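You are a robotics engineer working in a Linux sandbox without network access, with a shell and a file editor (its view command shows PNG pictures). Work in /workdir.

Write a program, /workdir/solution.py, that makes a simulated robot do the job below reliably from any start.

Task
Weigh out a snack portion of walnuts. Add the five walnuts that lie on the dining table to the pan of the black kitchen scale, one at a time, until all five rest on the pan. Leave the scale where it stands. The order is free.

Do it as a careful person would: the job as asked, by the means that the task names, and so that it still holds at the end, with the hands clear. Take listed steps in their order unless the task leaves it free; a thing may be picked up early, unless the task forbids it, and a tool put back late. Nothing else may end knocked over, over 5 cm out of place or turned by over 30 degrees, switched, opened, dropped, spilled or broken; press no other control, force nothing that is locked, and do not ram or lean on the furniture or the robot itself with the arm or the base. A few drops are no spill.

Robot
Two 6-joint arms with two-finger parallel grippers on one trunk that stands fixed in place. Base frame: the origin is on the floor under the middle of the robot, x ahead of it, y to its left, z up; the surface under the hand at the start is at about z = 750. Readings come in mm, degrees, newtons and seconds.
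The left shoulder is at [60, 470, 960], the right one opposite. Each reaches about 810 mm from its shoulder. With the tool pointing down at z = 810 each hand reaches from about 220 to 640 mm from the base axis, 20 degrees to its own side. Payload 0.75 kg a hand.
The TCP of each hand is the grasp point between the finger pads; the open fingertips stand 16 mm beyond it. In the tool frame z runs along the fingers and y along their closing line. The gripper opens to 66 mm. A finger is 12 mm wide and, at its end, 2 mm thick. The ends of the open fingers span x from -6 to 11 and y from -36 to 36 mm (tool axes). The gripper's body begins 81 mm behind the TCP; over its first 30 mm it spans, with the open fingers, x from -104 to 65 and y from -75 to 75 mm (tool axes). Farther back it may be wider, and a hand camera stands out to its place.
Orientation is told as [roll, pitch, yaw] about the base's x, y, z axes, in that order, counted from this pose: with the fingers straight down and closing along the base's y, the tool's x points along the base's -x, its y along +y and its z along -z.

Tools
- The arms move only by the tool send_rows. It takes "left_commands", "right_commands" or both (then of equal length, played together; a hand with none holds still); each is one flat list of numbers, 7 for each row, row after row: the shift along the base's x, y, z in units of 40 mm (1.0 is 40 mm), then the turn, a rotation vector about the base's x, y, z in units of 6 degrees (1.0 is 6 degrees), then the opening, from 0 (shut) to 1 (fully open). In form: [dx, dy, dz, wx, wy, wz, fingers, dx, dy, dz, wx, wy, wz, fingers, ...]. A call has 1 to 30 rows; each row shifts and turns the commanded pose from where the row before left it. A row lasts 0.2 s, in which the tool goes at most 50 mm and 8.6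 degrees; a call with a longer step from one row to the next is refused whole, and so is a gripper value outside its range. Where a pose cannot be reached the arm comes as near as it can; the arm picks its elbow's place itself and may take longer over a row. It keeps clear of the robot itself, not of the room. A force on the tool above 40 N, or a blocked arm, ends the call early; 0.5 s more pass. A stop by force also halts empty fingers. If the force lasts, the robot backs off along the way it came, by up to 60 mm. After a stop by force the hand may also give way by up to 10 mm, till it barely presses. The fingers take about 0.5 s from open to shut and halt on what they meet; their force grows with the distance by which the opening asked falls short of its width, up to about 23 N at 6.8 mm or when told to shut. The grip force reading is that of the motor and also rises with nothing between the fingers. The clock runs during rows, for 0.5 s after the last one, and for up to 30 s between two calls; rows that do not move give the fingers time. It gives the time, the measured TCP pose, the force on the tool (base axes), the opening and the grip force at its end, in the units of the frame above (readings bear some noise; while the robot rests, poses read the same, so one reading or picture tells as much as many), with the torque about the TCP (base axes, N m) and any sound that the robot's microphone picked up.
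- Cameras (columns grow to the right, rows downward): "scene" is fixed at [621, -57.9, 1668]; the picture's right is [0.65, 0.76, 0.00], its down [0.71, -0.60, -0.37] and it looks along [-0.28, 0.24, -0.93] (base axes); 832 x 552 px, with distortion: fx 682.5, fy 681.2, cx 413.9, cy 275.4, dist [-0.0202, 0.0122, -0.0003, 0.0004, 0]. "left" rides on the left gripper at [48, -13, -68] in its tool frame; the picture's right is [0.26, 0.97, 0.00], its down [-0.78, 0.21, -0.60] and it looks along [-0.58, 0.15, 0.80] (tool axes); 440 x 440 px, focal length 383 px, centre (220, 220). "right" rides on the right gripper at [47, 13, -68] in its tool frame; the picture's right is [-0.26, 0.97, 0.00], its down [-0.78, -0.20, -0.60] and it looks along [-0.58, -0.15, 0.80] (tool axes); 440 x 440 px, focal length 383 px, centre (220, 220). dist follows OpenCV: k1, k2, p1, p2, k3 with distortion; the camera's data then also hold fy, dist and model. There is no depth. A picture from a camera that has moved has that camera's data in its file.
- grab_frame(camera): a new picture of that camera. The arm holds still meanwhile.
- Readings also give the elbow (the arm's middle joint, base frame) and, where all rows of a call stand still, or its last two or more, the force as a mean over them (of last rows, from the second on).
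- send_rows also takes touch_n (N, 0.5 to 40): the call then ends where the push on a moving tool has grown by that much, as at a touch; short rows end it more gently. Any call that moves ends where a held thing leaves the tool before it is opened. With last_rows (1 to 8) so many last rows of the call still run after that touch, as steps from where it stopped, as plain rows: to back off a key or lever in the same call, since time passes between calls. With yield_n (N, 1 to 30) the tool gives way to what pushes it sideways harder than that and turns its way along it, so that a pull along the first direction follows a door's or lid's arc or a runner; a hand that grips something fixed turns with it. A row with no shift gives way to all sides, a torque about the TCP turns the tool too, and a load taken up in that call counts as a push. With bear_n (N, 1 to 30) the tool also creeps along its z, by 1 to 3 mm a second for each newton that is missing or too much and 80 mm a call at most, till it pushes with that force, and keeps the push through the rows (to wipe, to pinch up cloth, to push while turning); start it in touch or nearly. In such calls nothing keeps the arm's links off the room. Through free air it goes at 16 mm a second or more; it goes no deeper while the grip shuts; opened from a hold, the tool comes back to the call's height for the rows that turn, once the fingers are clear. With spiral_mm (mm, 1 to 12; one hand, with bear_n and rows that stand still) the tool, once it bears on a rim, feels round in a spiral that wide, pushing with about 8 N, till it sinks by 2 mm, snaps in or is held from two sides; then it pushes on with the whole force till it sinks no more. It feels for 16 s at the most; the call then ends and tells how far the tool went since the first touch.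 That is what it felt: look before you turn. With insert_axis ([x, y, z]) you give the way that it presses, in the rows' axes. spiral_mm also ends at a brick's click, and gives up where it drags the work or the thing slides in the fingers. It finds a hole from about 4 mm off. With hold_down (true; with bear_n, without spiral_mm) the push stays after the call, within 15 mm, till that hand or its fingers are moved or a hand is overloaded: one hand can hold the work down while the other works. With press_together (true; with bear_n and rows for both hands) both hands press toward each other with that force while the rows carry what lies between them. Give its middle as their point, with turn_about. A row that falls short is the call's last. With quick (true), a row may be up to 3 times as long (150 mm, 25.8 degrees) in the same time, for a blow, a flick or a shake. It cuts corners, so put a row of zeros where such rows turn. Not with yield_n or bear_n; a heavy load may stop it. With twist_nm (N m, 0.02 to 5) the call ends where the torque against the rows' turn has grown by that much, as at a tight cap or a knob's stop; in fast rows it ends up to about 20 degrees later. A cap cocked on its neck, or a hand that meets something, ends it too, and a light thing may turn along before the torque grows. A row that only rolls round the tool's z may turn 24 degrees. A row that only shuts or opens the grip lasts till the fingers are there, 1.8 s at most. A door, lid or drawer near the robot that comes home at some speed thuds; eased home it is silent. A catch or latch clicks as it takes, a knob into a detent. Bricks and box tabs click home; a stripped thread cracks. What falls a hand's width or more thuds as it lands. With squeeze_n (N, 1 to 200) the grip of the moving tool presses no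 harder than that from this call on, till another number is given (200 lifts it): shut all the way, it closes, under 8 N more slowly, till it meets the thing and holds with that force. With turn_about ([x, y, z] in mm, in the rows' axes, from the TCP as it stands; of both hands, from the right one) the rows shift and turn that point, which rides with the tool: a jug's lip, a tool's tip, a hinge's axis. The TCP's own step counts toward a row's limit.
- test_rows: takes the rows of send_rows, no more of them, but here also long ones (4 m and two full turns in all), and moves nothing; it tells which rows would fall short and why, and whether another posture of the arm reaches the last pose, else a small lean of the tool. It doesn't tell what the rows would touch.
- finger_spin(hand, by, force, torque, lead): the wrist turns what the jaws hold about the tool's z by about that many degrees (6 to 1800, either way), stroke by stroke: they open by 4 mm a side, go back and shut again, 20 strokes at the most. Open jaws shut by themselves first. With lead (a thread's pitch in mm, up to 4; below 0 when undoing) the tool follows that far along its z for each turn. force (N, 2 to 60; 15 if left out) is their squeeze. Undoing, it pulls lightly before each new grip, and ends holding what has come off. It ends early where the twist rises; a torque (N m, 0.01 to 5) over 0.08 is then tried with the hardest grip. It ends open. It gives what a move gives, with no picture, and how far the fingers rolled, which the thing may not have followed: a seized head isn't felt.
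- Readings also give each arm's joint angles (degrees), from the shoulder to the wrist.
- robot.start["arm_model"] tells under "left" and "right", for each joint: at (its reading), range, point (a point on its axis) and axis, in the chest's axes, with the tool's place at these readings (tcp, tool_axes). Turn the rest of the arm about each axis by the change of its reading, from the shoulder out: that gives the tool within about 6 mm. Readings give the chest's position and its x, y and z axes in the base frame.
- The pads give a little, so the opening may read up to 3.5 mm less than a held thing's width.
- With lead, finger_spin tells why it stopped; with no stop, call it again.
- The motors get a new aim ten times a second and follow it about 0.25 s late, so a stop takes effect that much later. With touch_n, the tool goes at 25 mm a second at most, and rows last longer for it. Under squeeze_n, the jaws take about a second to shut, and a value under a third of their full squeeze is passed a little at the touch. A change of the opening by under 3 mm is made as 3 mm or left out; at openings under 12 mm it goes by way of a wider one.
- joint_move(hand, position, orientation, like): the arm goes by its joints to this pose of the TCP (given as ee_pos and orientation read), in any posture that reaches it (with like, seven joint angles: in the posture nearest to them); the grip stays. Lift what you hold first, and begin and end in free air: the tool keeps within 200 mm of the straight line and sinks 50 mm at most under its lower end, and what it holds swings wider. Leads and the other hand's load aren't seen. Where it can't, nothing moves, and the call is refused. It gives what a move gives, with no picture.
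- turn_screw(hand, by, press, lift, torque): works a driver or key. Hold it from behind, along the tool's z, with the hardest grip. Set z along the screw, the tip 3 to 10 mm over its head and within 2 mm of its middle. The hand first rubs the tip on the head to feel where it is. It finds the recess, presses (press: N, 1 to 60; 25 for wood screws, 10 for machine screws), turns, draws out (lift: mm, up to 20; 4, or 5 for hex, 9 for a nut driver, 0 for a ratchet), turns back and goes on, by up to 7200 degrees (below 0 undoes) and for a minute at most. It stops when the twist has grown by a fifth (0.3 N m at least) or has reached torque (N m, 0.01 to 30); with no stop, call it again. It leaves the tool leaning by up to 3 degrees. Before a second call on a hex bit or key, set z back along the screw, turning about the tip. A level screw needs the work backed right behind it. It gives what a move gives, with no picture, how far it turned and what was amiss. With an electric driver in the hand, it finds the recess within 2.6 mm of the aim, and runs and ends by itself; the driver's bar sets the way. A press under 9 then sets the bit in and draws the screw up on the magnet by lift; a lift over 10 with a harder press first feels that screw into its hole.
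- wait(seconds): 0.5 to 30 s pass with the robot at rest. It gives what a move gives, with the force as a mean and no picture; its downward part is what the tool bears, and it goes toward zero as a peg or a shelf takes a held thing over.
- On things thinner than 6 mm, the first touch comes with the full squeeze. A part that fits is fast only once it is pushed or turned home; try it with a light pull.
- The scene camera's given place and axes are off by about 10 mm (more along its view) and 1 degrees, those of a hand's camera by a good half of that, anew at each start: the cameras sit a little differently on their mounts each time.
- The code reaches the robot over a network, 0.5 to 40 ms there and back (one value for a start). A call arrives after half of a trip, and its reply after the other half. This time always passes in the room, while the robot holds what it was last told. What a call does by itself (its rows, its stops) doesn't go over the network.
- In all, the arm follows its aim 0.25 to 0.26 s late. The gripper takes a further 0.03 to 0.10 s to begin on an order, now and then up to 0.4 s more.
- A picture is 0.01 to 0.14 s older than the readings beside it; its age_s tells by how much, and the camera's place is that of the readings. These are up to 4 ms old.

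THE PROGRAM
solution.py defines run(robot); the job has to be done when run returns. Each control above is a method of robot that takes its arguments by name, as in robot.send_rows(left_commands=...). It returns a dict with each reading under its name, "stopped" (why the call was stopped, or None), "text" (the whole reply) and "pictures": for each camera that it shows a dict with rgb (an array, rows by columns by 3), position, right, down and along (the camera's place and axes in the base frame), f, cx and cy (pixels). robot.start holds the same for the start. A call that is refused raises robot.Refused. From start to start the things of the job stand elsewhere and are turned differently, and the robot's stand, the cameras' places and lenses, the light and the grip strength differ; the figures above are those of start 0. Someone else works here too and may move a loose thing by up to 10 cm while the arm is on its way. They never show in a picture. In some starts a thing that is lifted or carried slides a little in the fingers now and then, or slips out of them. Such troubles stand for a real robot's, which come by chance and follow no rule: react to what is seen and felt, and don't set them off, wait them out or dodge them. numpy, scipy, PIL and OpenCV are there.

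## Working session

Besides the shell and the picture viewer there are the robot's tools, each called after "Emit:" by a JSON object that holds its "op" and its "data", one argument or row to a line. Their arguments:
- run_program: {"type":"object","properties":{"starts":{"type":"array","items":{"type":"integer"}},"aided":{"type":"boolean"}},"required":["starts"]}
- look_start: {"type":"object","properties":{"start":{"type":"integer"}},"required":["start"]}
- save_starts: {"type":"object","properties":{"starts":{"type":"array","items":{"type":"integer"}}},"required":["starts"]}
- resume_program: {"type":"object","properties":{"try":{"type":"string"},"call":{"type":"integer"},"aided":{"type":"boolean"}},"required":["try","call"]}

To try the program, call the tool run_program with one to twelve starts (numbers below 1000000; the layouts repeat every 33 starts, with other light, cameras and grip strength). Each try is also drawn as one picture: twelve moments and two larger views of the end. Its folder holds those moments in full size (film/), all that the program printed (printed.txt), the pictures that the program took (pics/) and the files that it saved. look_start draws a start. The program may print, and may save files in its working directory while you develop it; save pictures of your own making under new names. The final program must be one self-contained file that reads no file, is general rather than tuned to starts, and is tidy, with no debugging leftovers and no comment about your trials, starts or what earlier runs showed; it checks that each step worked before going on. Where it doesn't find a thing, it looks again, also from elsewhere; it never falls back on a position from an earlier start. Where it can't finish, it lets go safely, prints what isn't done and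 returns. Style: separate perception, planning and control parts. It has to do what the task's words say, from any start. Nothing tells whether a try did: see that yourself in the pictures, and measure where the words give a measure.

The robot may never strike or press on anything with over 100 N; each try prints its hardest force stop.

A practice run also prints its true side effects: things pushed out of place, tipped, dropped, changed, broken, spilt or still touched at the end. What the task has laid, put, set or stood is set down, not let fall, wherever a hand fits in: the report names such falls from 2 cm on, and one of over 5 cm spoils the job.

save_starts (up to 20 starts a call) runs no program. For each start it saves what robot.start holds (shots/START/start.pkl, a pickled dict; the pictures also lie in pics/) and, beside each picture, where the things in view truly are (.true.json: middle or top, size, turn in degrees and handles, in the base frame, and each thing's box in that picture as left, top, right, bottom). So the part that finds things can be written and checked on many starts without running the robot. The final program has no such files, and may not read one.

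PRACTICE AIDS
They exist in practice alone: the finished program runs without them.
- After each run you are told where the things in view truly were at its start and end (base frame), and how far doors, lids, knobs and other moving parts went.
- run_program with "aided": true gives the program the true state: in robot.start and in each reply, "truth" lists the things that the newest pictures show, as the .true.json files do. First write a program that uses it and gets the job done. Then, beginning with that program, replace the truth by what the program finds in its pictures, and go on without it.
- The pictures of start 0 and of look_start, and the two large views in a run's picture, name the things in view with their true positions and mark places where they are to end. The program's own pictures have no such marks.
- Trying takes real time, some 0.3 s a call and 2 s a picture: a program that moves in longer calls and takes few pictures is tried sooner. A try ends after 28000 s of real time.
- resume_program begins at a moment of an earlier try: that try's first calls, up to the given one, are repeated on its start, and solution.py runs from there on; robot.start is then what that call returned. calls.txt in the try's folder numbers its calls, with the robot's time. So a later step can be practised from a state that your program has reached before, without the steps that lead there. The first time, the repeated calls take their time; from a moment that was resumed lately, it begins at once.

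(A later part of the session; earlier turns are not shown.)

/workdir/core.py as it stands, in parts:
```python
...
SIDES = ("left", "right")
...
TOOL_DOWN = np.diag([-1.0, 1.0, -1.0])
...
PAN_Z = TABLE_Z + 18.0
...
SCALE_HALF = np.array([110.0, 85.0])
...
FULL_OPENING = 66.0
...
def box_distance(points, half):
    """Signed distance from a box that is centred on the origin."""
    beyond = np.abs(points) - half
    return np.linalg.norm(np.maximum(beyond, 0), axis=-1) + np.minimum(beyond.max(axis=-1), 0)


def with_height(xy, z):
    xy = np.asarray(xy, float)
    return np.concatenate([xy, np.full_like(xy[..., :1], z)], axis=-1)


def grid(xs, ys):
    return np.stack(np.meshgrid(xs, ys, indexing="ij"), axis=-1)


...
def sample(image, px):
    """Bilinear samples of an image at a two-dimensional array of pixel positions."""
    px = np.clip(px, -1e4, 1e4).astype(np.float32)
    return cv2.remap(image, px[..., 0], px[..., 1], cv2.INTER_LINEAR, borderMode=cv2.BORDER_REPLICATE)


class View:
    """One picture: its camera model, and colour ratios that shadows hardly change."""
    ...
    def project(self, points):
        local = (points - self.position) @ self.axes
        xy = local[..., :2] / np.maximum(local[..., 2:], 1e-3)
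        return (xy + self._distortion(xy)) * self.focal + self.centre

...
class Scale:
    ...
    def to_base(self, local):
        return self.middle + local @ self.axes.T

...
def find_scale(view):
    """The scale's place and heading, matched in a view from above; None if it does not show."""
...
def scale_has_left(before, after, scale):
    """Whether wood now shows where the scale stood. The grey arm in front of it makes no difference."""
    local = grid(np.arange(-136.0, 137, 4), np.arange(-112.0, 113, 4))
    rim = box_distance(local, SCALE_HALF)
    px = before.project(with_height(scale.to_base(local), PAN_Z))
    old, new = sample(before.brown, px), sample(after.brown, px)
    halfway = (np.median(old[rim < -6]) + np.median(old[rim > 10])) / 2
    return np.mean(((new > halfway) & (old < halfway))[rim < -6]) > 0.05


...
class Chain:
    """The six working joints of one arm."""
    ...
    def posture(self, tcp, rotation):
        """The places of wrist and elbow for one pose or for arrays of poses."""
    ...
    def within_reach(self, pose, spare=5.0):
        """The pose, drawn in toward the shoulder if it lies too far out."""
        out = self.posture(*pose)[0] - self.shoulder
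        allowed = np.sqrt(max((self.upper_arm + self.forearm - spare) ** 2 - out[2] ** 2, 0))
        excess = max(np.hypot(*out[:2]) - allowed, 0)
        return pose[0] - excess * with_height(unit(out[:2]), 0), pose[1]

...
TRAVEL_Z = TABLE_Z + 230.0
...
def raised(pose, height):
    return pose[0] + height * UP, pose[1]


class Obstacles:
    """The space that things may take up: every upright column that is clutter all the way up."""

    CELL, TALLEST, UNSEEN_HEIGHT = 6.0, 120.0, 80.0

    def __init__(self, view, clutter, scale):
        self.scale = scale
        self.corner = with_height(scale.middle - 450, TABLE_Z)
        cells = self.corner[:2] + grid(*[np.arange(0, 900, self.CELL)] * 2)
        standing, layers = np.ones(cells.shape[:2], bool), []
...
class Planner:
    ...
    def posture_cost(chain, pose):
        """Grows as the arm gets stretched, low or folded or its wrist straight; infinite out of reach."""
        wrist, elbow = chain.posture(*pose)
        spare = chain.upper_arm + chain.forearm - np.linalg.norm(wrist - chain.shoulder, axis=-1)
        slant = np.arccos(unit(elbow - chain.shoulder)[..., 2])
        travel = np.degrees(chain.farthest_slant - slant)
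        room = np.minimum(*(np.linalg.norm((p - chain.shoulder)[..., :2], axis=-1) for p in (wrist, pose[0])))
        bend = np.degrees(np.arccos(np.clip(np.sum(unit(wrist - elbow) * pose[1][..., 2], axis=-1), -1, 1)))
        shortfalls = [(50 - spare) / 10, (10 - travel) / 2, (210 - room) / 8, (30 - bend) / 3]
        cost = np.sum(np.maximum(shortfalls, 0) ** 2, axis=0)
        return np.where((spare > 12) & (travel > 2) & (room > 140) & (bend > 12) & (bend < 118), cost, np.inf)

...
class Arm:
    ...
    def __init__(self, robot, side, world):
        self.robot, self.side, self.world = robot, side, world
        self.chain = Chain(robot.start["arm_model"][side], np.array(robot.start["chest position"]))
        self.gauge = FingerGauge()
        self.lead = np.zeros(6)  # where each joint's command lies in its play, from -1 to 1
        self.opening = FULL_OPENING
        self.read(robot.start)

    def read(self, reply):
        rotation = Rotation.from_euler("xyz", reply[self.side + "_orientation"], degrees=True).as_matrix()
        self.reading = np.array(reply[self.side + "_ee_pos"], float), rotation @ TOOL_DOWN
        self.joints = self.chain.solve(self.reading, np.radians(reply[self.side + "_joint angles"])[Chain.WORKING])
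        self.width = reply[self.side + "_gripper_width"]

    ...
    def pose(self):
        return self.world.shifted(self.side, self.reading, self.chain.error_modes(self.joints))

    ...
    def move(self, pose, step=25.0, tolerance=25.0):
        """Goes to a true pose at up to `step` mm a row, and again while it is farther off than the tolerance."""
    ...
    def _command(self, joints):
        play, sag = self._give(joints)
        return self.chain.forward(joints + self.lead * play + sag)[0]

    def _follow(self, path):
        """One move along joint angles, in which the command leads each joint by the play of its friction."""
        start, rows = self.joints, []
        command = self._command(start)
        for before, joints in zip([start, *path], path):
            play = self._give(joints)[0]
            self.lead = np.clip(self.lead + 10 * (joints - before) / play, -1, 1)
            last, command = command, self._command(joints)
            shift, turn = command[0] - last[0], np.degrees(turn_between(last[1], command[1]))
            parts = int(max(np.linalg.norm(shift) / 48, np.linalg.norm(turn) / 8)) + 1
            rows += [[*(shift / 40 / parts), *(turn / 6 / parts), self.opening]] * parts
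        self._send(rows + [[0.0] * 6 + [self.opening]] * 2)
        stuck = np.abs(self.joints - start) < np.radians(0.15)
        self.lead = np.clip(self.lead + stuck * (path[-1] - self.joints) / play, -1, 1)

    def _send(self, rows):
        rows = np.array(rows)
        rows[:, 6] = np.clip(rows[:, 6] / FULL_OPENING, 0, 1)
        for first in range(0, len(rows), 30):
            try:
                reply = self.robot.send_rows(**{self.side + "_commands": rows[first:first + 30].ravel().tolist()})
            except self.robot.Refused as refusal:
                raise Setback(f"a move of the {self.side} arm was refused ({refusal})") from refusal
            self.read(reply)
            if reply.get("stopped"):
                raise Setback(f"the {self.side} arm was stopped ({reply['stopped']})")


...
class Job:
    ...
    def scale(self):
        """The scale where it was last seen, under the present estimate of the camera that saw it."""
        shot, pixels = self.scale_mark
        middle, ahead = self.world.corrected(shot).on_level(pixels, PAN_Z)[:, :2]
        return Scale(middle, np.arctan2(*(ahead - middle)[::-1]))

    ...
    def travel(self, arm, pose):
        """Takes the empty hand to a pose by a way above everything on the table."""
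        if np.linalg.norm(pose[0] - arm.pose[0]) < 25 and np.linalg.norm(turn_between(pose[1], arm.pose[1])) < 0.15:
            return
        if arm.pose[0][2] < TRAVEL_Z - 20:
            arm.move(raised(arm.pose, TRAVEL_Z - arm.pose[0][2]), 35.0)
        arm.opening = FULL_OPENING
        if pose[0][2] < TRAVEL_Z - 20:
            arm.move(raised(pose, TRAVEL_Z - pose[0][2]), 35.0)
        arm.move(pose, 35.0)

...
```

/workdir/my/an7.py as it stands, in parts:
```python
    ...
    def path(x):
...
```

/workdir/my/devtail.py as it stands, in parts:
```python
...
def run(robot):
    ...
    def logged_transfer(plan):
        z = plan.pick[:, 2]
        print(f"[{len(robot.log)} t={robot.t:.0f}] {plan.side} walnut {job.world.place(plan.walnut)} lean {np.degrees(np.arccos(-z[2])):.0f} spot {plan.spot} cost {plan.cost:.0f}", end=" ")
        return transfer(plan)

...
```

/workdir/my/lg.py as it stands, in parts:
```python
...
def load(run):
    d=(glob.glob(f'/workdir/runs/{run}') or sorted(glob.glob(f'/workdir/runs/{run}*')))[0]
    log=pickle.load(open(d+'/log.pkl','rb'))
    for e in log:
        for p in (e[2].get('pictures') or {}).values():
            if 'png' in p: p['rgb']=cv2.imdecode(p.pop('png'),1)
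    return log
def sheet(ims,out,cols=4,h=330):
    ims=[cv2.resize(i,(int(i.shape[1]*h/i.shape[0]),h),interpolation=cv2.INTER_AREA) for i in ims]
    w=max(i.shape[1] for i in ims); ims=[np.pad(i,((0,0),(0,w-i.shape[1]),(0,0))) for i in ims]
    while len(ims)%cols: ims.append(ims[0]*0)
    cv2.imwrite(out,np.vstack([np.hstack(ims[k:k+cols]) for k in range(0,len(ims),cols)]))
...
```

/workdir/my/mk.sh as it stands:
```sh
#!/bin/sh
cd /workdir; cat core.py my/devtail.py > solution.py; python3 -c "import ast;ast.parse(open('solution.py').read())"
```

View /workdir/runs/007_start42/film.png

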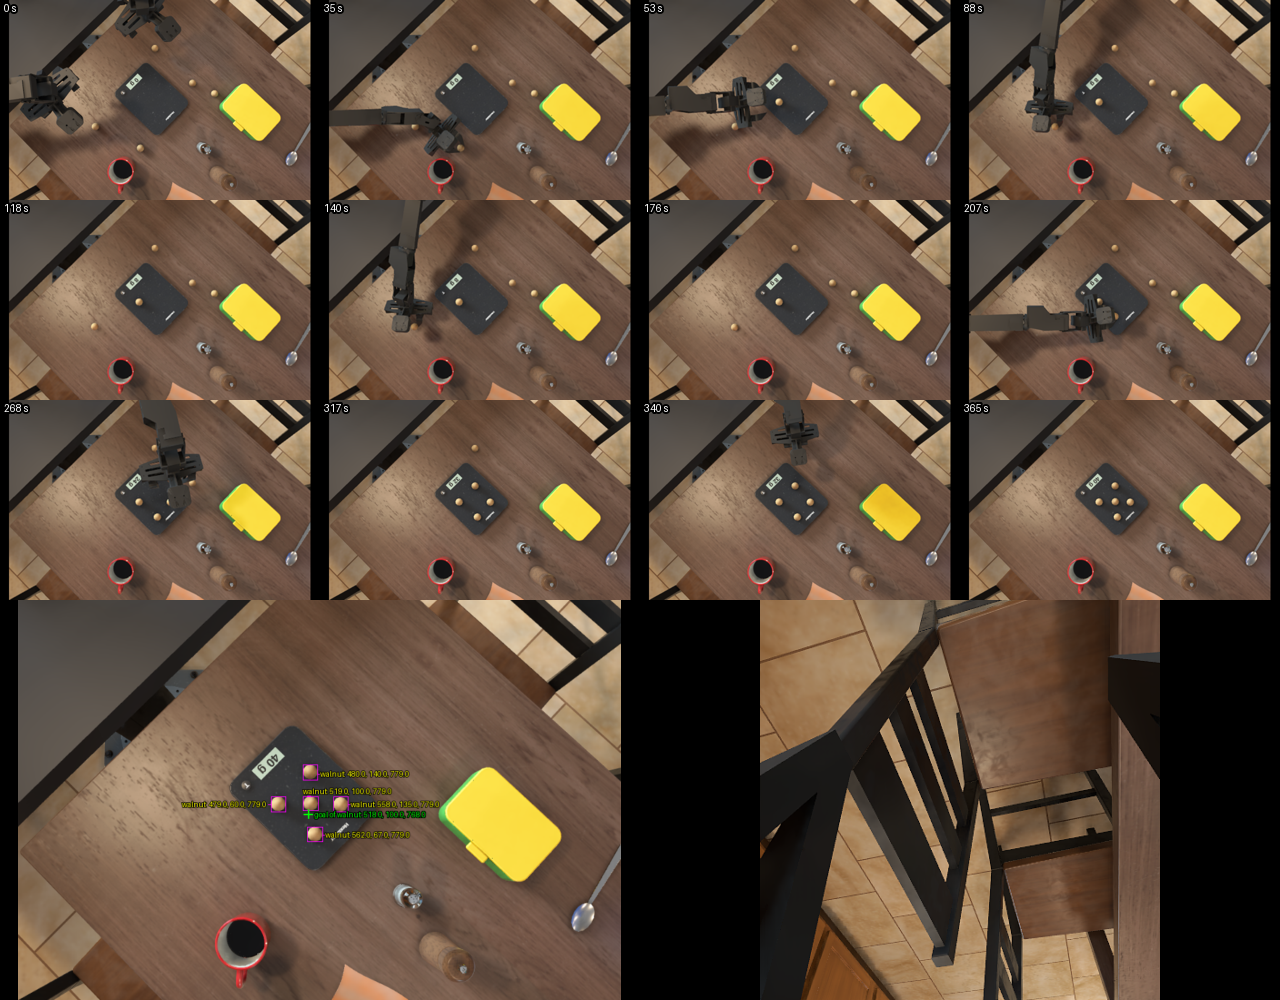

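```bash
cd /workdir && cat > my/t8.py <<'E'
import sys,glob,numpy as np,cv2
sys.path[:0]=['/workdir','/workdir/my']
from lg import load,sheet
import core
from core import *
np.set_printoptions(precision=2,suppress=True,linewidth=200)
ims=[]
for run in sys.argv[1:]:
    log=load(run); before=None
    for i,(n,k,r,w) in enumerate(log):
        if n=='grab_frame' and k['camera']=='scene':
            p=r['pictures']['scene']; v=View(p)
            if 'check_scale' not in w:
                before=v; scale=find_scale(v); continue
            local = grid(np.arange(-136.0, 137, 4), np.arange(-112.0, 113, 4))
            rim = box_distance(local, SCALE_HALF)
            px = before.project(with_height(scale.to_base(local), PAN_Z))
            out=[]
            for ch in ('brown','red','warm'):
                old, new = sample(getattr(before,ch), px), sample(getattr(v,ch), px)
                a,b=np.median(old[rim < -6]) , np.median(old[rim > 10])
                o,nw=(old-a)/(b-a),(new-a)/(b-a)
                out.append(f"{ch} {a:.2f} {b:.2f} "+str(np.array([np.mean(((nw>t)&(o<0.5))[rim<-6]) for t in (0.5,0.65,0.8)])))
            print(run,i,*out)
            if i in (54,81) and '42' in run: ims.append(p['rgb'][:,:,::-1])
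if ims: sheet(ims,'my/a.png',2,552)
E
python3 my/t8.py 007_start42 007_start48 007_start64 007_start65 007_start60 007_start68
```

```text
007_start42 19 brown -0.07 0.43 [0. 0. 0.] red -0.02 0.25 [0. 0. 0.] warm -0.05 0.18 [0. 0. 0.]
007_start42 21 brown -0.07 0.43 [0.02 0.   0.  ] red -0.02 0.25 [0. 0. 0.] warm -0.05 0.18 [0.12 0.02 0.  ]
007_start42 52 brown -0.06 0.43 [0. 0. 0.] red -0.02 0.25 [0. 0. 0.] warm -0.05 0.18 [0. 0. 0.]
007_start42 54 brown -0.06 0.43 [0.07 0.   0.  ] red -0.02 0.25 [0. 0. 0.] warm -0.05 0.18 [0.22 0.05 0.  ]
007_start42 79 brown -0.06 0.43 [0. 0. 0.] red -0.02 0.25 [0. 0. 0.] warm -0.05 0.18 [0. 0. 0.]
007_start42 81 brown -0.06 0.43 [0.07 0.   0.  ] red -0.02 0.25 [0. 0. 0.] warm -0.05 0.18 [0.21 0.05 0.01]
007_start42 109 brown -0.06 0.43 [0. 0. 0.] red -0.02 0.25 [0. 0. 0.] warm -0.05 0.18 [0. 0. 0.]
007_start42 111 brown -0.06 0.43 [0.02 0.01 0.01] red -0.02 0.25 [0.01 0.01 0.01] warm -0.05 0.18 [0.04 0.02 0.02]
007_start42 138 brown -0.06 0.43 [0. 0. 0.] red -0.01 0.25 [0. 0. 0.] warm -0.05 0.18 [0. 0. 0.]
007_start42 140 brown -0.06 0.43 [0.02 0.   0.  ] red -0.01 0.25 [0.01 0.   0.  ] warm -0.05 0.18 [0.06 0.02 0.01]
007_start42 167 brown -0.06 0.43 [0. 0. 0.] red -0.01 0.25 [0. 0. 0.] warm -0.04 0.18 [0. 0. 0.]
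007_start42 169 brown -0.06 0.43 [0.03 0.   0.  ] red -0.01 0.25 [0.01 0.   0.  ] warm -0.04 0.18 [0.19 0.02 0.  ]
007_start42 197 brown -0.05 0.43 [0. 0. 0.] red -0.01 0.25 [0. 0. 0.] warm -0.04 0.18 [0. 0. 0.]
007_start42 201 brown -0.05 0.43 [0.04 0.   0.  ] red -0.01 0.25 [0.01 0.   0.  ] warm -0.04 0.18 [0.22 0.03 0.01]
007_start48 17 brown 0.12 0.60 [0. 0. 0.] red 0.08 0.34 [0. 0. 0.] warm 0.04 0.26 [0. 0. 0.]
007_start48 19 brown 0.12 0.60 [0.01 0.   0.  ] red 0.08 0.34 [0. 0. 0.] warm 0.04 0.26 [0.03 0.01 0.  ]
007_start48 47 brown 0.13 0.60 [0. 0. 0.] red 0.08 0.34 [0. 0. 0.] warm 0.05 0.26 [0. 0. 0.]
007_start48 49 brown 0.13 0.60 [0.02 0.01 0.01] red 0.08 0.34 [0.01 0.01 0.01] warm 0.05 0.26 [0.02 0.02 0.01]
007_start48 75 brown 0.13 0.60 [0. 0. 0.] red 0.08 0.34 [0. 0. 0.] warm 0.05 0.26 [0. 0. 0.]
007_start48 77 brown 0.13 0.60 [0. 0. 0.] red 0.08 0.34 [0. 0. 0.] warm 0.05 0.26 [0.06 0.01 0.  ]
007_start48 103 brown 0.13 0.60 [0. 0. 0.] red 0.08 0.34 [0. 0. 0.] warm 0.05 0.26 [0. 0. 0.]
007_start48 105 brown 0.13 0.60 [0. 0. 0.] red 0.08 0.34 [0. 0. 0.] warm 0.05 0.26 [0.02 0.   0.  ]
007_start48 133 brown 0.14 0.60 [0. 0. 0.] red 0.09 0.34 [0. 0. 0.] warm 0.05 0.26 [0. 0. 0.]
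007_start48 137 brown 0.14 0.60 [0.01 0.01 0.  ] red 0.09 0.34 [0.01 0.   0.  ] warm 0.05 0.26 [0.03 0.01 0.01]
007_start64 17 brown 0.03 0.41 [0. 0. 0.] red 0.04 0.25 [0. 0. 0.] warm -0.01 0.15 [0. 0. 0.]
007_start64 19 brown 0.03 0.41 [0.02 0.01 0.01] red 0.04 0.25 [0.01 0.01 0.01] warm -0.01 0.15 [0.06 0.03 0.02]
007_start64 47 brown 0.03 0.40 [0. 0. 0.] red 0.04 0.25 [0. 0. 0.] warm -0.01 0.15 [0. 0. 0.]
007_start64 49 brown 0.03 0.40 [0. 0. 0.] red 0.04 0.25 [0. 0. 0.] warm -0.01 0.15 [0.02 0.01 0.  ]
007_start64 75 brown 0.04 0.40 [0. 0. 0.] red 0.04 0.25 [0. 0. 0.] warm -0.01 0.15 [0. 0. 0.]
007_start64 77 brown 0.04 0.40 [0. 0. 0.] red 0.04 0.25 [0. 0. 0.] warm -0.01 0.15 [0.01 0.   0.  ]
007_start64 103 brown 0.04 0.40 [0. 0. 0.] red 0.05 0.25 [0. 0. 0.] warm -0.01 0.15 [0. 0. 0.]
007_start64 107 brown 0.04 0.40 [0. 0. 0.] red 0.05 0.25 [0. 0. 0.] warm -0.01 0.15 [0.03 0.01 0.  ]
007_start64 131 brown 0.04 0.40 [0. 0. 0.] red 0.05 0.25 [0. 0. 0.] warm -0.01 0.15 [0.01 0.   0.  ]
007_start64 135 brown 0.04 0.40 [0. 0. 0.] red 0.05 0.25 [0. 0. 0.] warm -0.01 0.15 [0.02 0.01 0.  ]
007_start65 17 brown -0.03 0.46 [0. 0. 0.] red -0.01 0.26 [0. 0. 0.] warm -0.02 0.19 [0. 0. 0.]
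007_start65 19 brown -0.03 0.46 [0.01 0.   0.  ] red -0.01 0.26 [0.01 0.   0.  ] warm -0.02 0.19 [0.1  0.01 0.  ]
007_start65 46 brown -0.03 0.45 [0. 0. 0.] red -0.01 0.26 [0. 0. 0.] warm -0.02 0.19 [0.01 0.   0.  ]
007_start65 48 brown -0.03 0.45 [0.03 0.02 0.02] red -0.01 0.26 [0.02 0.01 0.01] warm -0.02 0.19 [0.11 0.03 0.02]
007_start65 72 brown -0.02 0.45 [0. 0. 0.] red -0.00 0.26 [0. 0. 0.] warm -0.02 0.19 [0. 0. 0.]
007_start65 74 brown -0.02 0.45 [0.02 0.02 0.02] red -0.00 0.26 [0.02 0.01 0.01] warm -0.02 0.19 [0.04 0.02 0.02]
007_start65 104 brown -0.02 0.45 [0. 0. 0.] red -0.00 0.26 [0. 0. 0.] warm -0.02 0.19 [0. 0. 0.]
007_start65 108 brown -0.02 0.45 [0.03 0.02 0.02] red -0.00 0.26 [0.03 0.02 0.01] warm -0.02 0.19 [0.04 0.03 0.02]
007_start65 134 brown -0.02 0.46 [0. 0. 0.] red 0.00 0.26 [0. 0. 0.] warm -0.01 0.19 [0. 0. 0.]
007_start65 136 brown -0.02 0.46 [0.02 0.02 0.02] red 0.00 0.26 [0.02 0.02 0.01] warm -0.01 0.19 [0.03 0.02 0.02]
007_start60 19 brown 0.06 0.50 [0. 0. 0.] red 0.05 0.28 [0. 0. 0.] warm 0.01 0.21 [0. 0. 0.]
007_start60 21 brown 0.06 0.50 [0.02 0.02 0.02] red 0.05 0.28 [0.02 0.01 0.01] warm 0.01 0.21 [0.04 0.02 0.02]
007_start60 47 brown 0.07 0.50 [0. 0. 0.] red 0.05 0.28 [0. 0. 0.] warm 0.02 0.21 [0. 0. 0.]
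007_start60 51 brown 0.07 0.50 [0. 0. 0.] red 0.05 0.28 [0. 0. 0.] warm 0.02 0.21 [0.03 0.01 0.  ]
007_start60 77 brown 0.07 0.50 [0. 0. 0.] red 0.05 0.28 [0. 0. 0.] warm 0.02 0.21 [0. 0. 0.]
007_start60 81 brown 0.07 0.50 [0. 0. 0.] red 0.05 0.28 [0.01 0.   0.  ] warm 0.02 0.21 [0.01 0.   0.  ]
007_start60 105 brown 0.07 0.50 [0. 0. 0.] red 0.05 0.28 [0. 0. 0.] warm 0.02 0.21 [0. 0. 0.]
007_start60 109 brown 0.07 0.50 [0.01 0.   0.  ] red 0.05 0.28 [0. 0. 0.] warm 0.02 0.21 [0.03 0.01 0.  ]
007_start60 135 brown 0.08 0.50 [0. 0. 0.] red 0.05 0.28 [0. 0. 0.] warm 0.02 0.21 [0. 0. 0.]
007_start60 139 brown 0.08 0.50 [0. 0. 0.] red 0.05 0.28 [0. 0. 0.] warm 0.02 0.21 [0.02 0.   0.  ]
007_start68 20 brown 0.05 0.49 [0. 0. 0.] red 0.03 0.28 [0. 0. 0.] warm 0.01 0.20 [0. 0. 0.]
007_start68 22 brown 0.05 0.49 [0. 0. 0.] red 0.03 0.28 [0. 0. 0.] warm 0.01 0.20 [0.06 0.01 0.  ]
007_start68 49 brown 0.05 0.49 [0. 0. 0.] red 0.03 0.28 [0. 0. 0.] warm 0.01 0.20 [0. 0. 0.]
007_start68 53 brown 0.05 0.49 [0. 0. 0.] red 0.03 0.28 [0. 0. 0.] warm 0.01 0.20 [0.03 0.01 0.  ]
007_start68 79 brown 0.05 0.49 [0. 0. 0.] red 0.03 0.28 [0. 0. 0.] warm 0.02 0.20 [0. 0. 0.]
007_start68 81 brown 0.05 0.49 [0.01 0.   0.  ] red 0.03 0.28 [0. 0. 0.] warm 0.02 0.20 [0.05 0.01 0.01]
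007_start68 108 brown 0.05 0.49 [0. 0. 0.] red 0.04 0.28 [0. 0. 0.] warm 0.02 0.20 [0. 0. 0.]
007_start68 112 brown 0.05 0.49 [0.02 0.   0.  ] red 0.04 0.28 [0.01 0.   0.  ] warm 0.02 0.20 [0.11 0.03 0.01]
007_start68 136 brown 0.06 0.49 [0. 0. 0.] red 0.04 0.28 [0. 0. 0.] warm 0.02 0.20 [0. 0. 0.]
007_start68 140 brown 0.06 0.49 [0.01 0.   0.  ] red 0.04 0.28 [0. 0. 0.] warm 0.02 0.20 [0.09 0.02 0.  ]
```

```bash
cd /workdir && cat > my/t9.py <<'E'
import sys,glob,numpy as np,os
sys.path[:0]=['/workdir','/workdir/my']
from lg import load
from core import *
import pickle
rows=[]
for d in sorted(glob.glob('/workdir/runs/*')):
    if not os.path.exists(d+'/log.pkl') or os.path.basename(d)<sys.argv[1]: continue
    log=pickle.load(open(d+'/log.pkl','rb')); st=log[0][2]
    ch={s:Chain(st['arm_model'][s],np.array(st['chest position'])) for s in SIDES}
    for i,(n,k,r,w) in enumerate(log):
        if n!='send_rows': continue
        s='left' if 'left_commands' in k else 'right'
        R=Rotation.from_euler('xyz',r[s+'_orientation'],degrees=True).as_matrix()@TOOL_DOWN
        wr,el=ch[s].posture(np.array(r[s+'_ee_pos']),R)
        spare=ch[s].upper_arm+ch[s].forearm-np.linalg.norm(wr-ch[s].shoulder)
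        rows.append((spare,np.linalg.norm(r[s+'_ft_force']),os.path.basename(d),i,w.split('>',1)[-1]))
a=np.array([r[:2] for r in rows])
for lo,hi in [(-9,5),(5,10),(10,15),(15,20),(20,25),(25,30),(30,40),(40,50),(50,70),(70,100),(100,150),(150,500)]:
    m=(a[:,0]>=lo)&(a[:,0]<hi)
    if m.any(): print(lo,hi,m.sum(),np.percentile(a[m,1],[50,90,100]).round(1))
for r in sorted(rows,key=lambda r:-r[1])[:15]: print(np.round(r[:2],1),*r[2:])
print(ch['left'].upper_arm,ch['left'].forearm,ch['left'].hand)
E
python3 my/t9.py 006
```

```text
-9 5 3 [21.9 26.8 28. ]
10 15 8 [33.6 35.8 37.8]
15 20 12 [26.2 33.1 34.3]
20 25 38 [20.3 31.8 34.3]
25 30 79 [17.9 32.3 34.1]
30 40 200 [14.2 27.8 31.7]
40 50 130 [10.1 26.4 30.7]
50 70 200 [13.5 26.5 30.5]
70 100 135 [19.4 24.9 27.9]
100 150 165 [11.8 18.7 22.6]
150 500 369 [11.4 14.7 20.1]
[11.  37.8] 007_start42 61 survey:1099>table_shots:1088>park:1170>travel:1160>move:957
[11.5 35. ] 007_start42 90 survey:1099>table_shots:1088>park:1170>travel:1160>move:957
[14.9 34.4] 007_start42 91 survey:1099>table_shots:1088>park:1170>travel:1164>move:957
[21.9 34.3] 006_start0 22 transfer:1091>move:893
[19.1 34.3] 006_start9 48 transfer:1091>move:893
[14.4 34.2] 006_start9 54 transfer:1096>move:893
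[26.2 34.1] 006_start0 13 transfer:1080>approach:1066>move:893
[28.7 33.7] 006_start0 139 transfer:1091>move:893
[17.1 33.2] 006_start9 47 transfer:1086>set_opening:904
[27.  33.2] 006_start2 63 transfer:1080>approach:1068>move:893
[24.4 33.1] 007_start42 118 transfer:1254>set_down:1207>move:957
[13. 33.] 006_start0 149 park:995>travel:1030>move:893
[27.7 32.9] 006_start2 125 transfer:1091>move:893
[22.1 32.9] 006_start2 41 transfer:1080>approach:1068>move:893
[25.9 32.4] 006_start2 60 transfer:1080>approach:1068>move:893
305.89472045133425 299.989433147236 199.71301910491468
```

```bash
cd /workdir && python3 - <<'E'
s=open('core.py').read()
def rep(a,b):
    global s
    assert s.count(a)==1,(s.count(a),a)
    s=s.replace(a,b)
rep('''    """Whether wood now shows where the scale stood. The grey arm in front of it makes no difference."""''',
    '''    """Whether reddish wood now shows where the scale stood. The grey arm in front of it makes no difference."""''')
rep('''    old, new = sample(before.brown, px), sample(after.brown, px)
    halfway = (np.median(old[rim < -6]) + np.median(old[rim > 10])) / 2
    return np.mean(((new > halfway) & (old < halfway))[rim < -6]) > 0.05''',
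'''    old, new = sample(before.red, px), sample(after.red, px)
    wooden = 0.35 * np.median(old[rim < -6]) + 0.65 * np.median(old[rim > 10])
    return np.mean(((new > wooden) & (old < wooden))[rim < -6]) > 0.06''')
rep('''        shortfalls = [(50 - spare) / 10, (10 - travel) / 2, (210 - room) / 8, (30 - bend) / 3]''',
    '''        shortfalls = [(50 - spare) / 10, (25 - spare) / 2, (10 - travel) / 2, (210 - room) / 8, (30 - bend) / 3]''')
rep('''        if arm.pose[0][2] < TRAVEL_Z - 20:
            arm.move(raised(arm.pose, TRAVEL_Z - arm.pose[0][2]), 35.0)
        arm.opening = FULL_OPENING
        if pose[0][2] < TRAVEL_Z - 20:
            arm.move(raised(pose, TRAVEL_Z - pose[0][2]), 35.0)
''','''        if arm.pose[0][2] < TRAVEL_Z - 20:
            arm.move(overhead(arm.chain, arm.pose), 35.0)
        arm.opening = FULL_OPENING
        if pose[0][2] < TRAVEL_Z - 20:
            arm.move(overhead(arm.chain, pose), 35.0)
''')
rep('''class Obstacles:
''','''def overhead(chain, pose):
    """The pose at travelling height over another one, short of the arm's full stretch."""
    return chain.within_reach(raised(pose, TRAVEL_Z - pose[0][2]), 50.0)


class Obstacles:
''')
rep('''        self.opening = FULL_OPENING
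        self.read(robot.start)
''','''        self.halted = False  # a stop has put the command back on the measured pose
        self.opening = FULL_OPENING
        self.read(robot.start)
''')
rep('''        command = self._command(start)
''','''        command, self.halted = self.reading if self.halted else self._command(start), False
''')
rep('''            if reply.get("stopped"):
''','''            if reply.get("stopped"):
                self.halted = True
''')
open('core.py','w').write(s)
t=open('my/devtail.py').read()
t=t.replace("np.arccos(-z[2])","np.arccos(min(-z[2], 1))")
open('my/devtail.py','w').write(t)
E
sh my/mk.sh; cat my/t3.py; time python3 my/t3.py 2>&1 | tail -40
```

```text
import sys,time; sys.path.insert(0,'my'); sys.path.insert(0,'.')
from truth import *
from core import *
np.set_printoptions(precision=0,suppress=True,linewidth=200)
class R:
    def __init__(s,i): s.start=start(i)
def yl(ch,p,Rm):
    z=Rm[:,2]; y=Rm[:,1]; yaw=np.arctan2(-y[0],y[1]); lean=np.arctan2(z[0]*np.cos(yaw)+z[1]*np.sin(yaw),-z[2])
    return int(round(np.degrees(yaw-ch.azimuth(p)))),int(round(np.degrees(lean)))
for i in map(int,sys.argv[1:]):
    j=Job(R(i)); j.first_look(); out=[]; t0=time.time()
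    j.clutter=find_clutter(j.world.corrected(j.scene),j.scale,j.observe(j.scene).values())
    for k in range(8):
        loose=[w for w in j.world.walnuts if not j.on_pan(w)]
        if not loose: break
        P=j.planner(); p=P.next_plan(loose)
        if p is None: out.append('NONE'); break
        ch=j.arms[p.side].chain; pl=p.place; sp=P.resting_point(p.spot)
        cl=min(P.obstacles.clearance(holding_at(pl,p.pick,h),hand_points(o),P.others(p.walnut),TABLE_Z) for h,o in [(p.grip,46),(APPROACH[2],46),(APPROACH[1],66)])
        a=holding_at(pl,p.pick,p.grip); way=P.carry_poses(p.side,a,holding_at(sp,p.drop,p.grip),p.walnut)
        out.append(f'{p.side[0]}{"*" if sp[2]<770 else ""} {yl(ch,pl,p.pick)}{yl(ch,sp,p.drop)} c{p.cost:.0f} cl{cl:.0f} h{way[0][0][2]-a[0][2]:.0f}/{way[-1][0][2]-a[0][2]:.0f}')
        j.world.forget(p.walnut); j.world._add(sp)
    print(i,' | '.join(out).replace(', ',','),'%.1fs'%(time.time()-t0))
real	0m0.640s
user	0m0.678s
sys	0m0.101s
```

```bash
cd /workdir && (python3 my/t3.py $(seq 0 16) > my/o1.txt 2>&1 & python3 my/t3.py $(seq 17 32) > my/o2.txt 2>&1; wait); cat my/o1.txt my/o2.txt | cut -c1-260
```

```text
0 l (0,30)(0,20) c17 cl19 h36/36 | l (0,20)(0,15) c12 cl40 h36/36 | l (20,20)(5,10) c10 cl15 h36/36 | l (0,0)(0,0) c5 cl43 h36/36 | l (0,0)(-5,0) c7 cl29 h36/54 8.7s
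1 r (-10,25)(0,35) c20 cl13 h36/36 | l (0,25)(-5,15) c14 cl35 h36/54 | l (-20,5)(-5,5) c7 cl15 h36/36 | l (0,10)(-5,15) c7 cl31 h36/36 | l (0,5)(0,25) c19 cl47 h36/54 8.4s
2 r (-40,15)(0,20) c11 cl16 h36/36 | l (-5,30)(0,20) c16 cl19 h36/54 | l (-15,5)(0,5) c6 cl21 h36/36 | l (0,10)(-5,15) c9 cl45 h36/36 | l (-15,10)(0,30) c20 cl45 h36/54 9.3s
3 r (0,5)(0,20) c11 cl18 h36/36 | r (-60,25)(0,35) c26 cl15 h36/36 | l (-45,-20)(-10,0) c14 cl16 h37/37 | l (0,10)(0,15) c9 cl19 h36/36 | l (-40,5)(-5,15) c9 cl16 h36/54 8.0s
4 r (10,10)(0,20) c10 cl16 h36/36 | r (-10,20)(0,35) c20 cl16 h36/36 | l (0,0)(0,0) c6 cl16 h36/36 | l (0,10)(0,15) c7 cl25 h36/36 | l (0,10)(0,15) c9 cl19 h36/54 8.6s
5 l (-5,25)(0,15) c11 cl16 h36/36 | l (0,20)(0,10) c12 cl40 h36/36 | l (0,0)(0,0) c5 cl33 h36/36 | l (0,0)(0,0) c5 cl20 h36/36 | l (0,0)(0,0) c6 cl38 h36/45 9.1s
6 r (0,10)(0,20) c9 cl18 h36/36 | r (-40,30)(0,35) c20 cl15 h36/36 | l (0,20)(0,10) c10 cl21 h36/36 | l (-15,10)(0,20) c13 cl41 h36/54 | l (-10,10)(-5,20) c10 cl15 h36/36 9.0s
7 r (-5,15)(0,25) c13 cl20 h36/36 | l (0,15)(0,10) c9 cl38 h36/54 | l (0,0)(-5,0) c4 cl16 h36/36 | l (0,0)(0,0) c5 cl48 h36/36 | l (5,0)(0,15) c15 cl15 h36/54 8.4s
8 r (0,10)(0,20) c11 cl45 h36/36 | r (0,20)(0,35) c20 cl16 h36/36 | l (-5,0)(0,5) c5 cl16 h36/36 | l (10,-10)(0,15) c17 cl15 h37/55 | l (-25,10)(-5,20) c8 cl15 h36/36 7.9s
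9 r (0,15)(0,35) c21 cl18 h36/36 | r (-40,50)(15,50) c81 cl11 h36/36 | l (0,20)(0,15) c10 cl15 h36/36 | l (0,0)(0,0) c5 cl31 h36/36 | l (0,5)(-5,10) c6 cl23 h36/54 7.2s
10 r (25,25)(0,35) c17 cl16 h36/36 | l (0,25)(-5,15) c15 cl36 h36/45 | l (10,20)(-10,15) c11 cl14 h36/36 | l (0,0)(0,0) c5 cl23 h36/36 | l (0,10)(0,20) c14 cl45 h36/54 8.4s
11 r (-20,10)(0,15) c8 cl19 h36/36 | r (0,15)(0,30) c16 cl43 h36/36 | l (0,0)(0,0) c6 cl39 h36/36 | l (-40,10)(-5,10) c5 cl16 h36/36 | l (0,5)(0,10) c6 cl17 h36/54 8.9s
12 r (0,10)(0,20) c10 cl30 h36/36 | r (-20,20)(0,35) c23 cl40 h36/36 | l (0,5)(0,5) c5 cl36 h36/36 | l (10,10)(0,20) c10 cl15 h36/36 | l (0,10)(0,20) c10 cl18 h36/54 8.5s
13 l (0,25)(0,20) c14 cl38 h36/36 | l (0,20)(0,30) c15 cl28 h36/36 | l (0,10)(0,30) c20 cl45 h36/54 | r (20,5)(0,10) c5 cl15 h36/36 | r (-10,15)(0,25) c16 cl11 h36/36 8.7s
14 r (-5,20)(0,30) c18 cl18 h36/36 | l (0,5)(0,5) c8 cl38 h36/36 | l (0,5)(0,10) c5 cl16 h36/36 | l (-15,5)(-5,10) c6 cl15 h36/54 | l (0,5)(0,20) c18 cl22 h36/54 8.6s
15 r (0,15)(0,25) c13 cl43 h36/36 | l (10,30)(0,25) c18 cl14 h36/36 | r (-35,50)(-10,40) c45 cl9 h37/37 | l (-10,5)(0,5) c5 cl16 h36/36 | l (0,10)(0,20) c10 cl27 h36/45 8.7s
16 r (0,15)(0,25) c12 cl43 h36/36 | r (-10,25)(-5,40) c24 cl15 h35/35 | l (0,10)(0,5) c7 cl24 h36/36 | l (0,10)(0,20) c9 cl18 h36/36 | l (0,10)(0,20) c12 cl45 h36/54 8.9s
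17 l (0,25)(0,15) c12 cl21 h36/36 | l (0,20)(0,10) c11 cl40 h36/36 | l (-30,5)(-5,5) c4 cl14 h36/36 | l (0,0)(0,0) c7 cl19 h36/36 | l (-35,-20)(-5,0) c17 cl11 h37/55 8.4s
18 r (0,20)(0,30) c17 cl15 h36/36 | l (0,25)(0,15) c14 cl38 h36/54 | l (0,0)(0,0) c5 cl30 h36/36 | l (0,5)(-5,10) c7 cl47 h36/36 | l (0,0)(0,20) c19 cl18 h37/55 8.7s
19 r (5,30)(0,40) c29 cl16 h36/36 | l (0,25)(0,15) c17 cl38 h36/45 | l (0,10)(-5,20) c9 cl17 h36/36 | l (0,10)(-10,20) c12 cl45 h36/36 | l (75,25)(0,35) c32 cl15 h36/54 8.4s
20 r (30,10)(5,15) c6 cl16 h36/36 | r (20,15)(0,25) c15 cl16 h36/54 | l (-30,0)(-5,10) c11 cl18 h36/36 | l (-10,15)(0,25) c11 cl15 h36/36 | l (10,10)(0,35) c38 cl15 h36/54 8.0s
21 l (0,5)(0,10) c7 cl47 h36/36 | l (0,25)(0,25) c16 cl29 h36/36 | l (0,10)(0,25) c17 cl45 h36/54 | r (20,10)(0,15) c6 cl15 h36/36 | r (0,15)(0,30) c16 cl43 h36/36 6.9s
22 r (5,-20)(0,-10) c16 cl15 h37/37 | r (35,0)(5,0) c4 cl15 h36/36 | r (5,0)(0,0) c3 cl16 h36/36 | r (0,0)(0,0) c5 cl40 h36/36 | r (0,0)(-5,0) c7 cl48 h36/45 14.0s
23 r (-50,25)(0,25) c17 cl19 h36/36 | l (0,30)(0,20) c17 cl34 h36/36 | l (-50,0)(-10,0) c4 cl15 h36/36 | l (0,0)(0,0) c6 cl16 h36/54 | l (30,15)(-5,10) c10 cl12 h36/36 8.2s
24 r (0,20)(0,25) c16 cl11 h36/36 | l (-10,10)(0,5) c6 cl15 h36/54 | l (0,0)(-5,0) c5 cl38 h36/36 | l (-35,0)(-5,0) c4 cl16 h36/36 | l (0,0)(0,15) c14 cl29 h36/54 8.6s
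25 r (0,10)(0,20) c11 cl28 h36/36 | r (-15,20)(0,35) c21 cl18 h36/36 | l (0,5)(0,5) c7 cl47 h36/36 | l (0,10)(0,15) c9 cl43 h36/45 | l (0,10)(-5,20) c9 cl40 h36/36 7.3s
26 r (0,25)(0,40) c31 cl38 h35/35 | l (-35,25)(-5,15) c14 cl15 h36/54 | l (0,15)(-5,20) c11 cl42 h36/36 | l (0,10)(-10,20) c12 cl41 h36/36 | l (-60,20)(-5,35) c27 cl40 h36/54 7.1s
27 l (0,30)(0,20) c17 cl30 h36/36 | l (0,10)(0,5) c7 cl28 h36/36 | l (0,10)(-5,20) c11 cl38 h36/54 | l (0,10)(-10,20) c11 cl40 h36/36 | l (-5,35)(0,35) c33 cl12 h36/36 8.9s
28 r (0,15)(0,25) c11 cl19 h36/36 | l (0,10)(0,5) c7 cl18 h36/54 | l (0,0)(-5,0) c5 cl26 h36/36 | l (0,0)(0,0) c4 cl32 h36/36 | l (-35,5)(-5,15) c12 cl15 h36/54 9.1s
29 l (0,25)(0,15) c11 cl20 h36/36 | r (-15,10)(0,35) c27 cl12 h36/36 | l (0,0)(0,0) c7 cl18 h36/36 | l (0,10)(0,15) c6 cl16 h36/36 | l (0,5)(0,10) c8 cl47 h36/54 9.0s
30 r (0,15)(0,25) c11 cl23 h36/36 | r (-20,20)(-10,40) c26 cl40 h35/35 | l (0,5)(0,5) c6 cl38 h36/36 | l (0,10)(0,20) c11 cl45 h36/36 | l (5,10)(0,20) c11 cl17 h36/54 8.8s
31 l (0,20)(0,20) c13 cl37 h36/36 | l (-40,0)(-5,5) c7 cl17 h36/36 | l (0,5)(-5,20) c15 cl47 h36/54 | l (-20,10)(-10,20) c16 cl45 h36/36 | l (-10,35)(0,35) c49 cl7 h36/36 8.4s
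32 l (-15,-15)(0,20) c30 cl14 h37/37 | l (35,25)(5,40) c26 cl15 h35/35 | l (-10,35)(0,40) c44 cl12 h36/54 | r (0,10)(0,20) c10 cl45 h36/36 | r (-35,40)(10,40) c29 cl16 h36/36 7.5s
```

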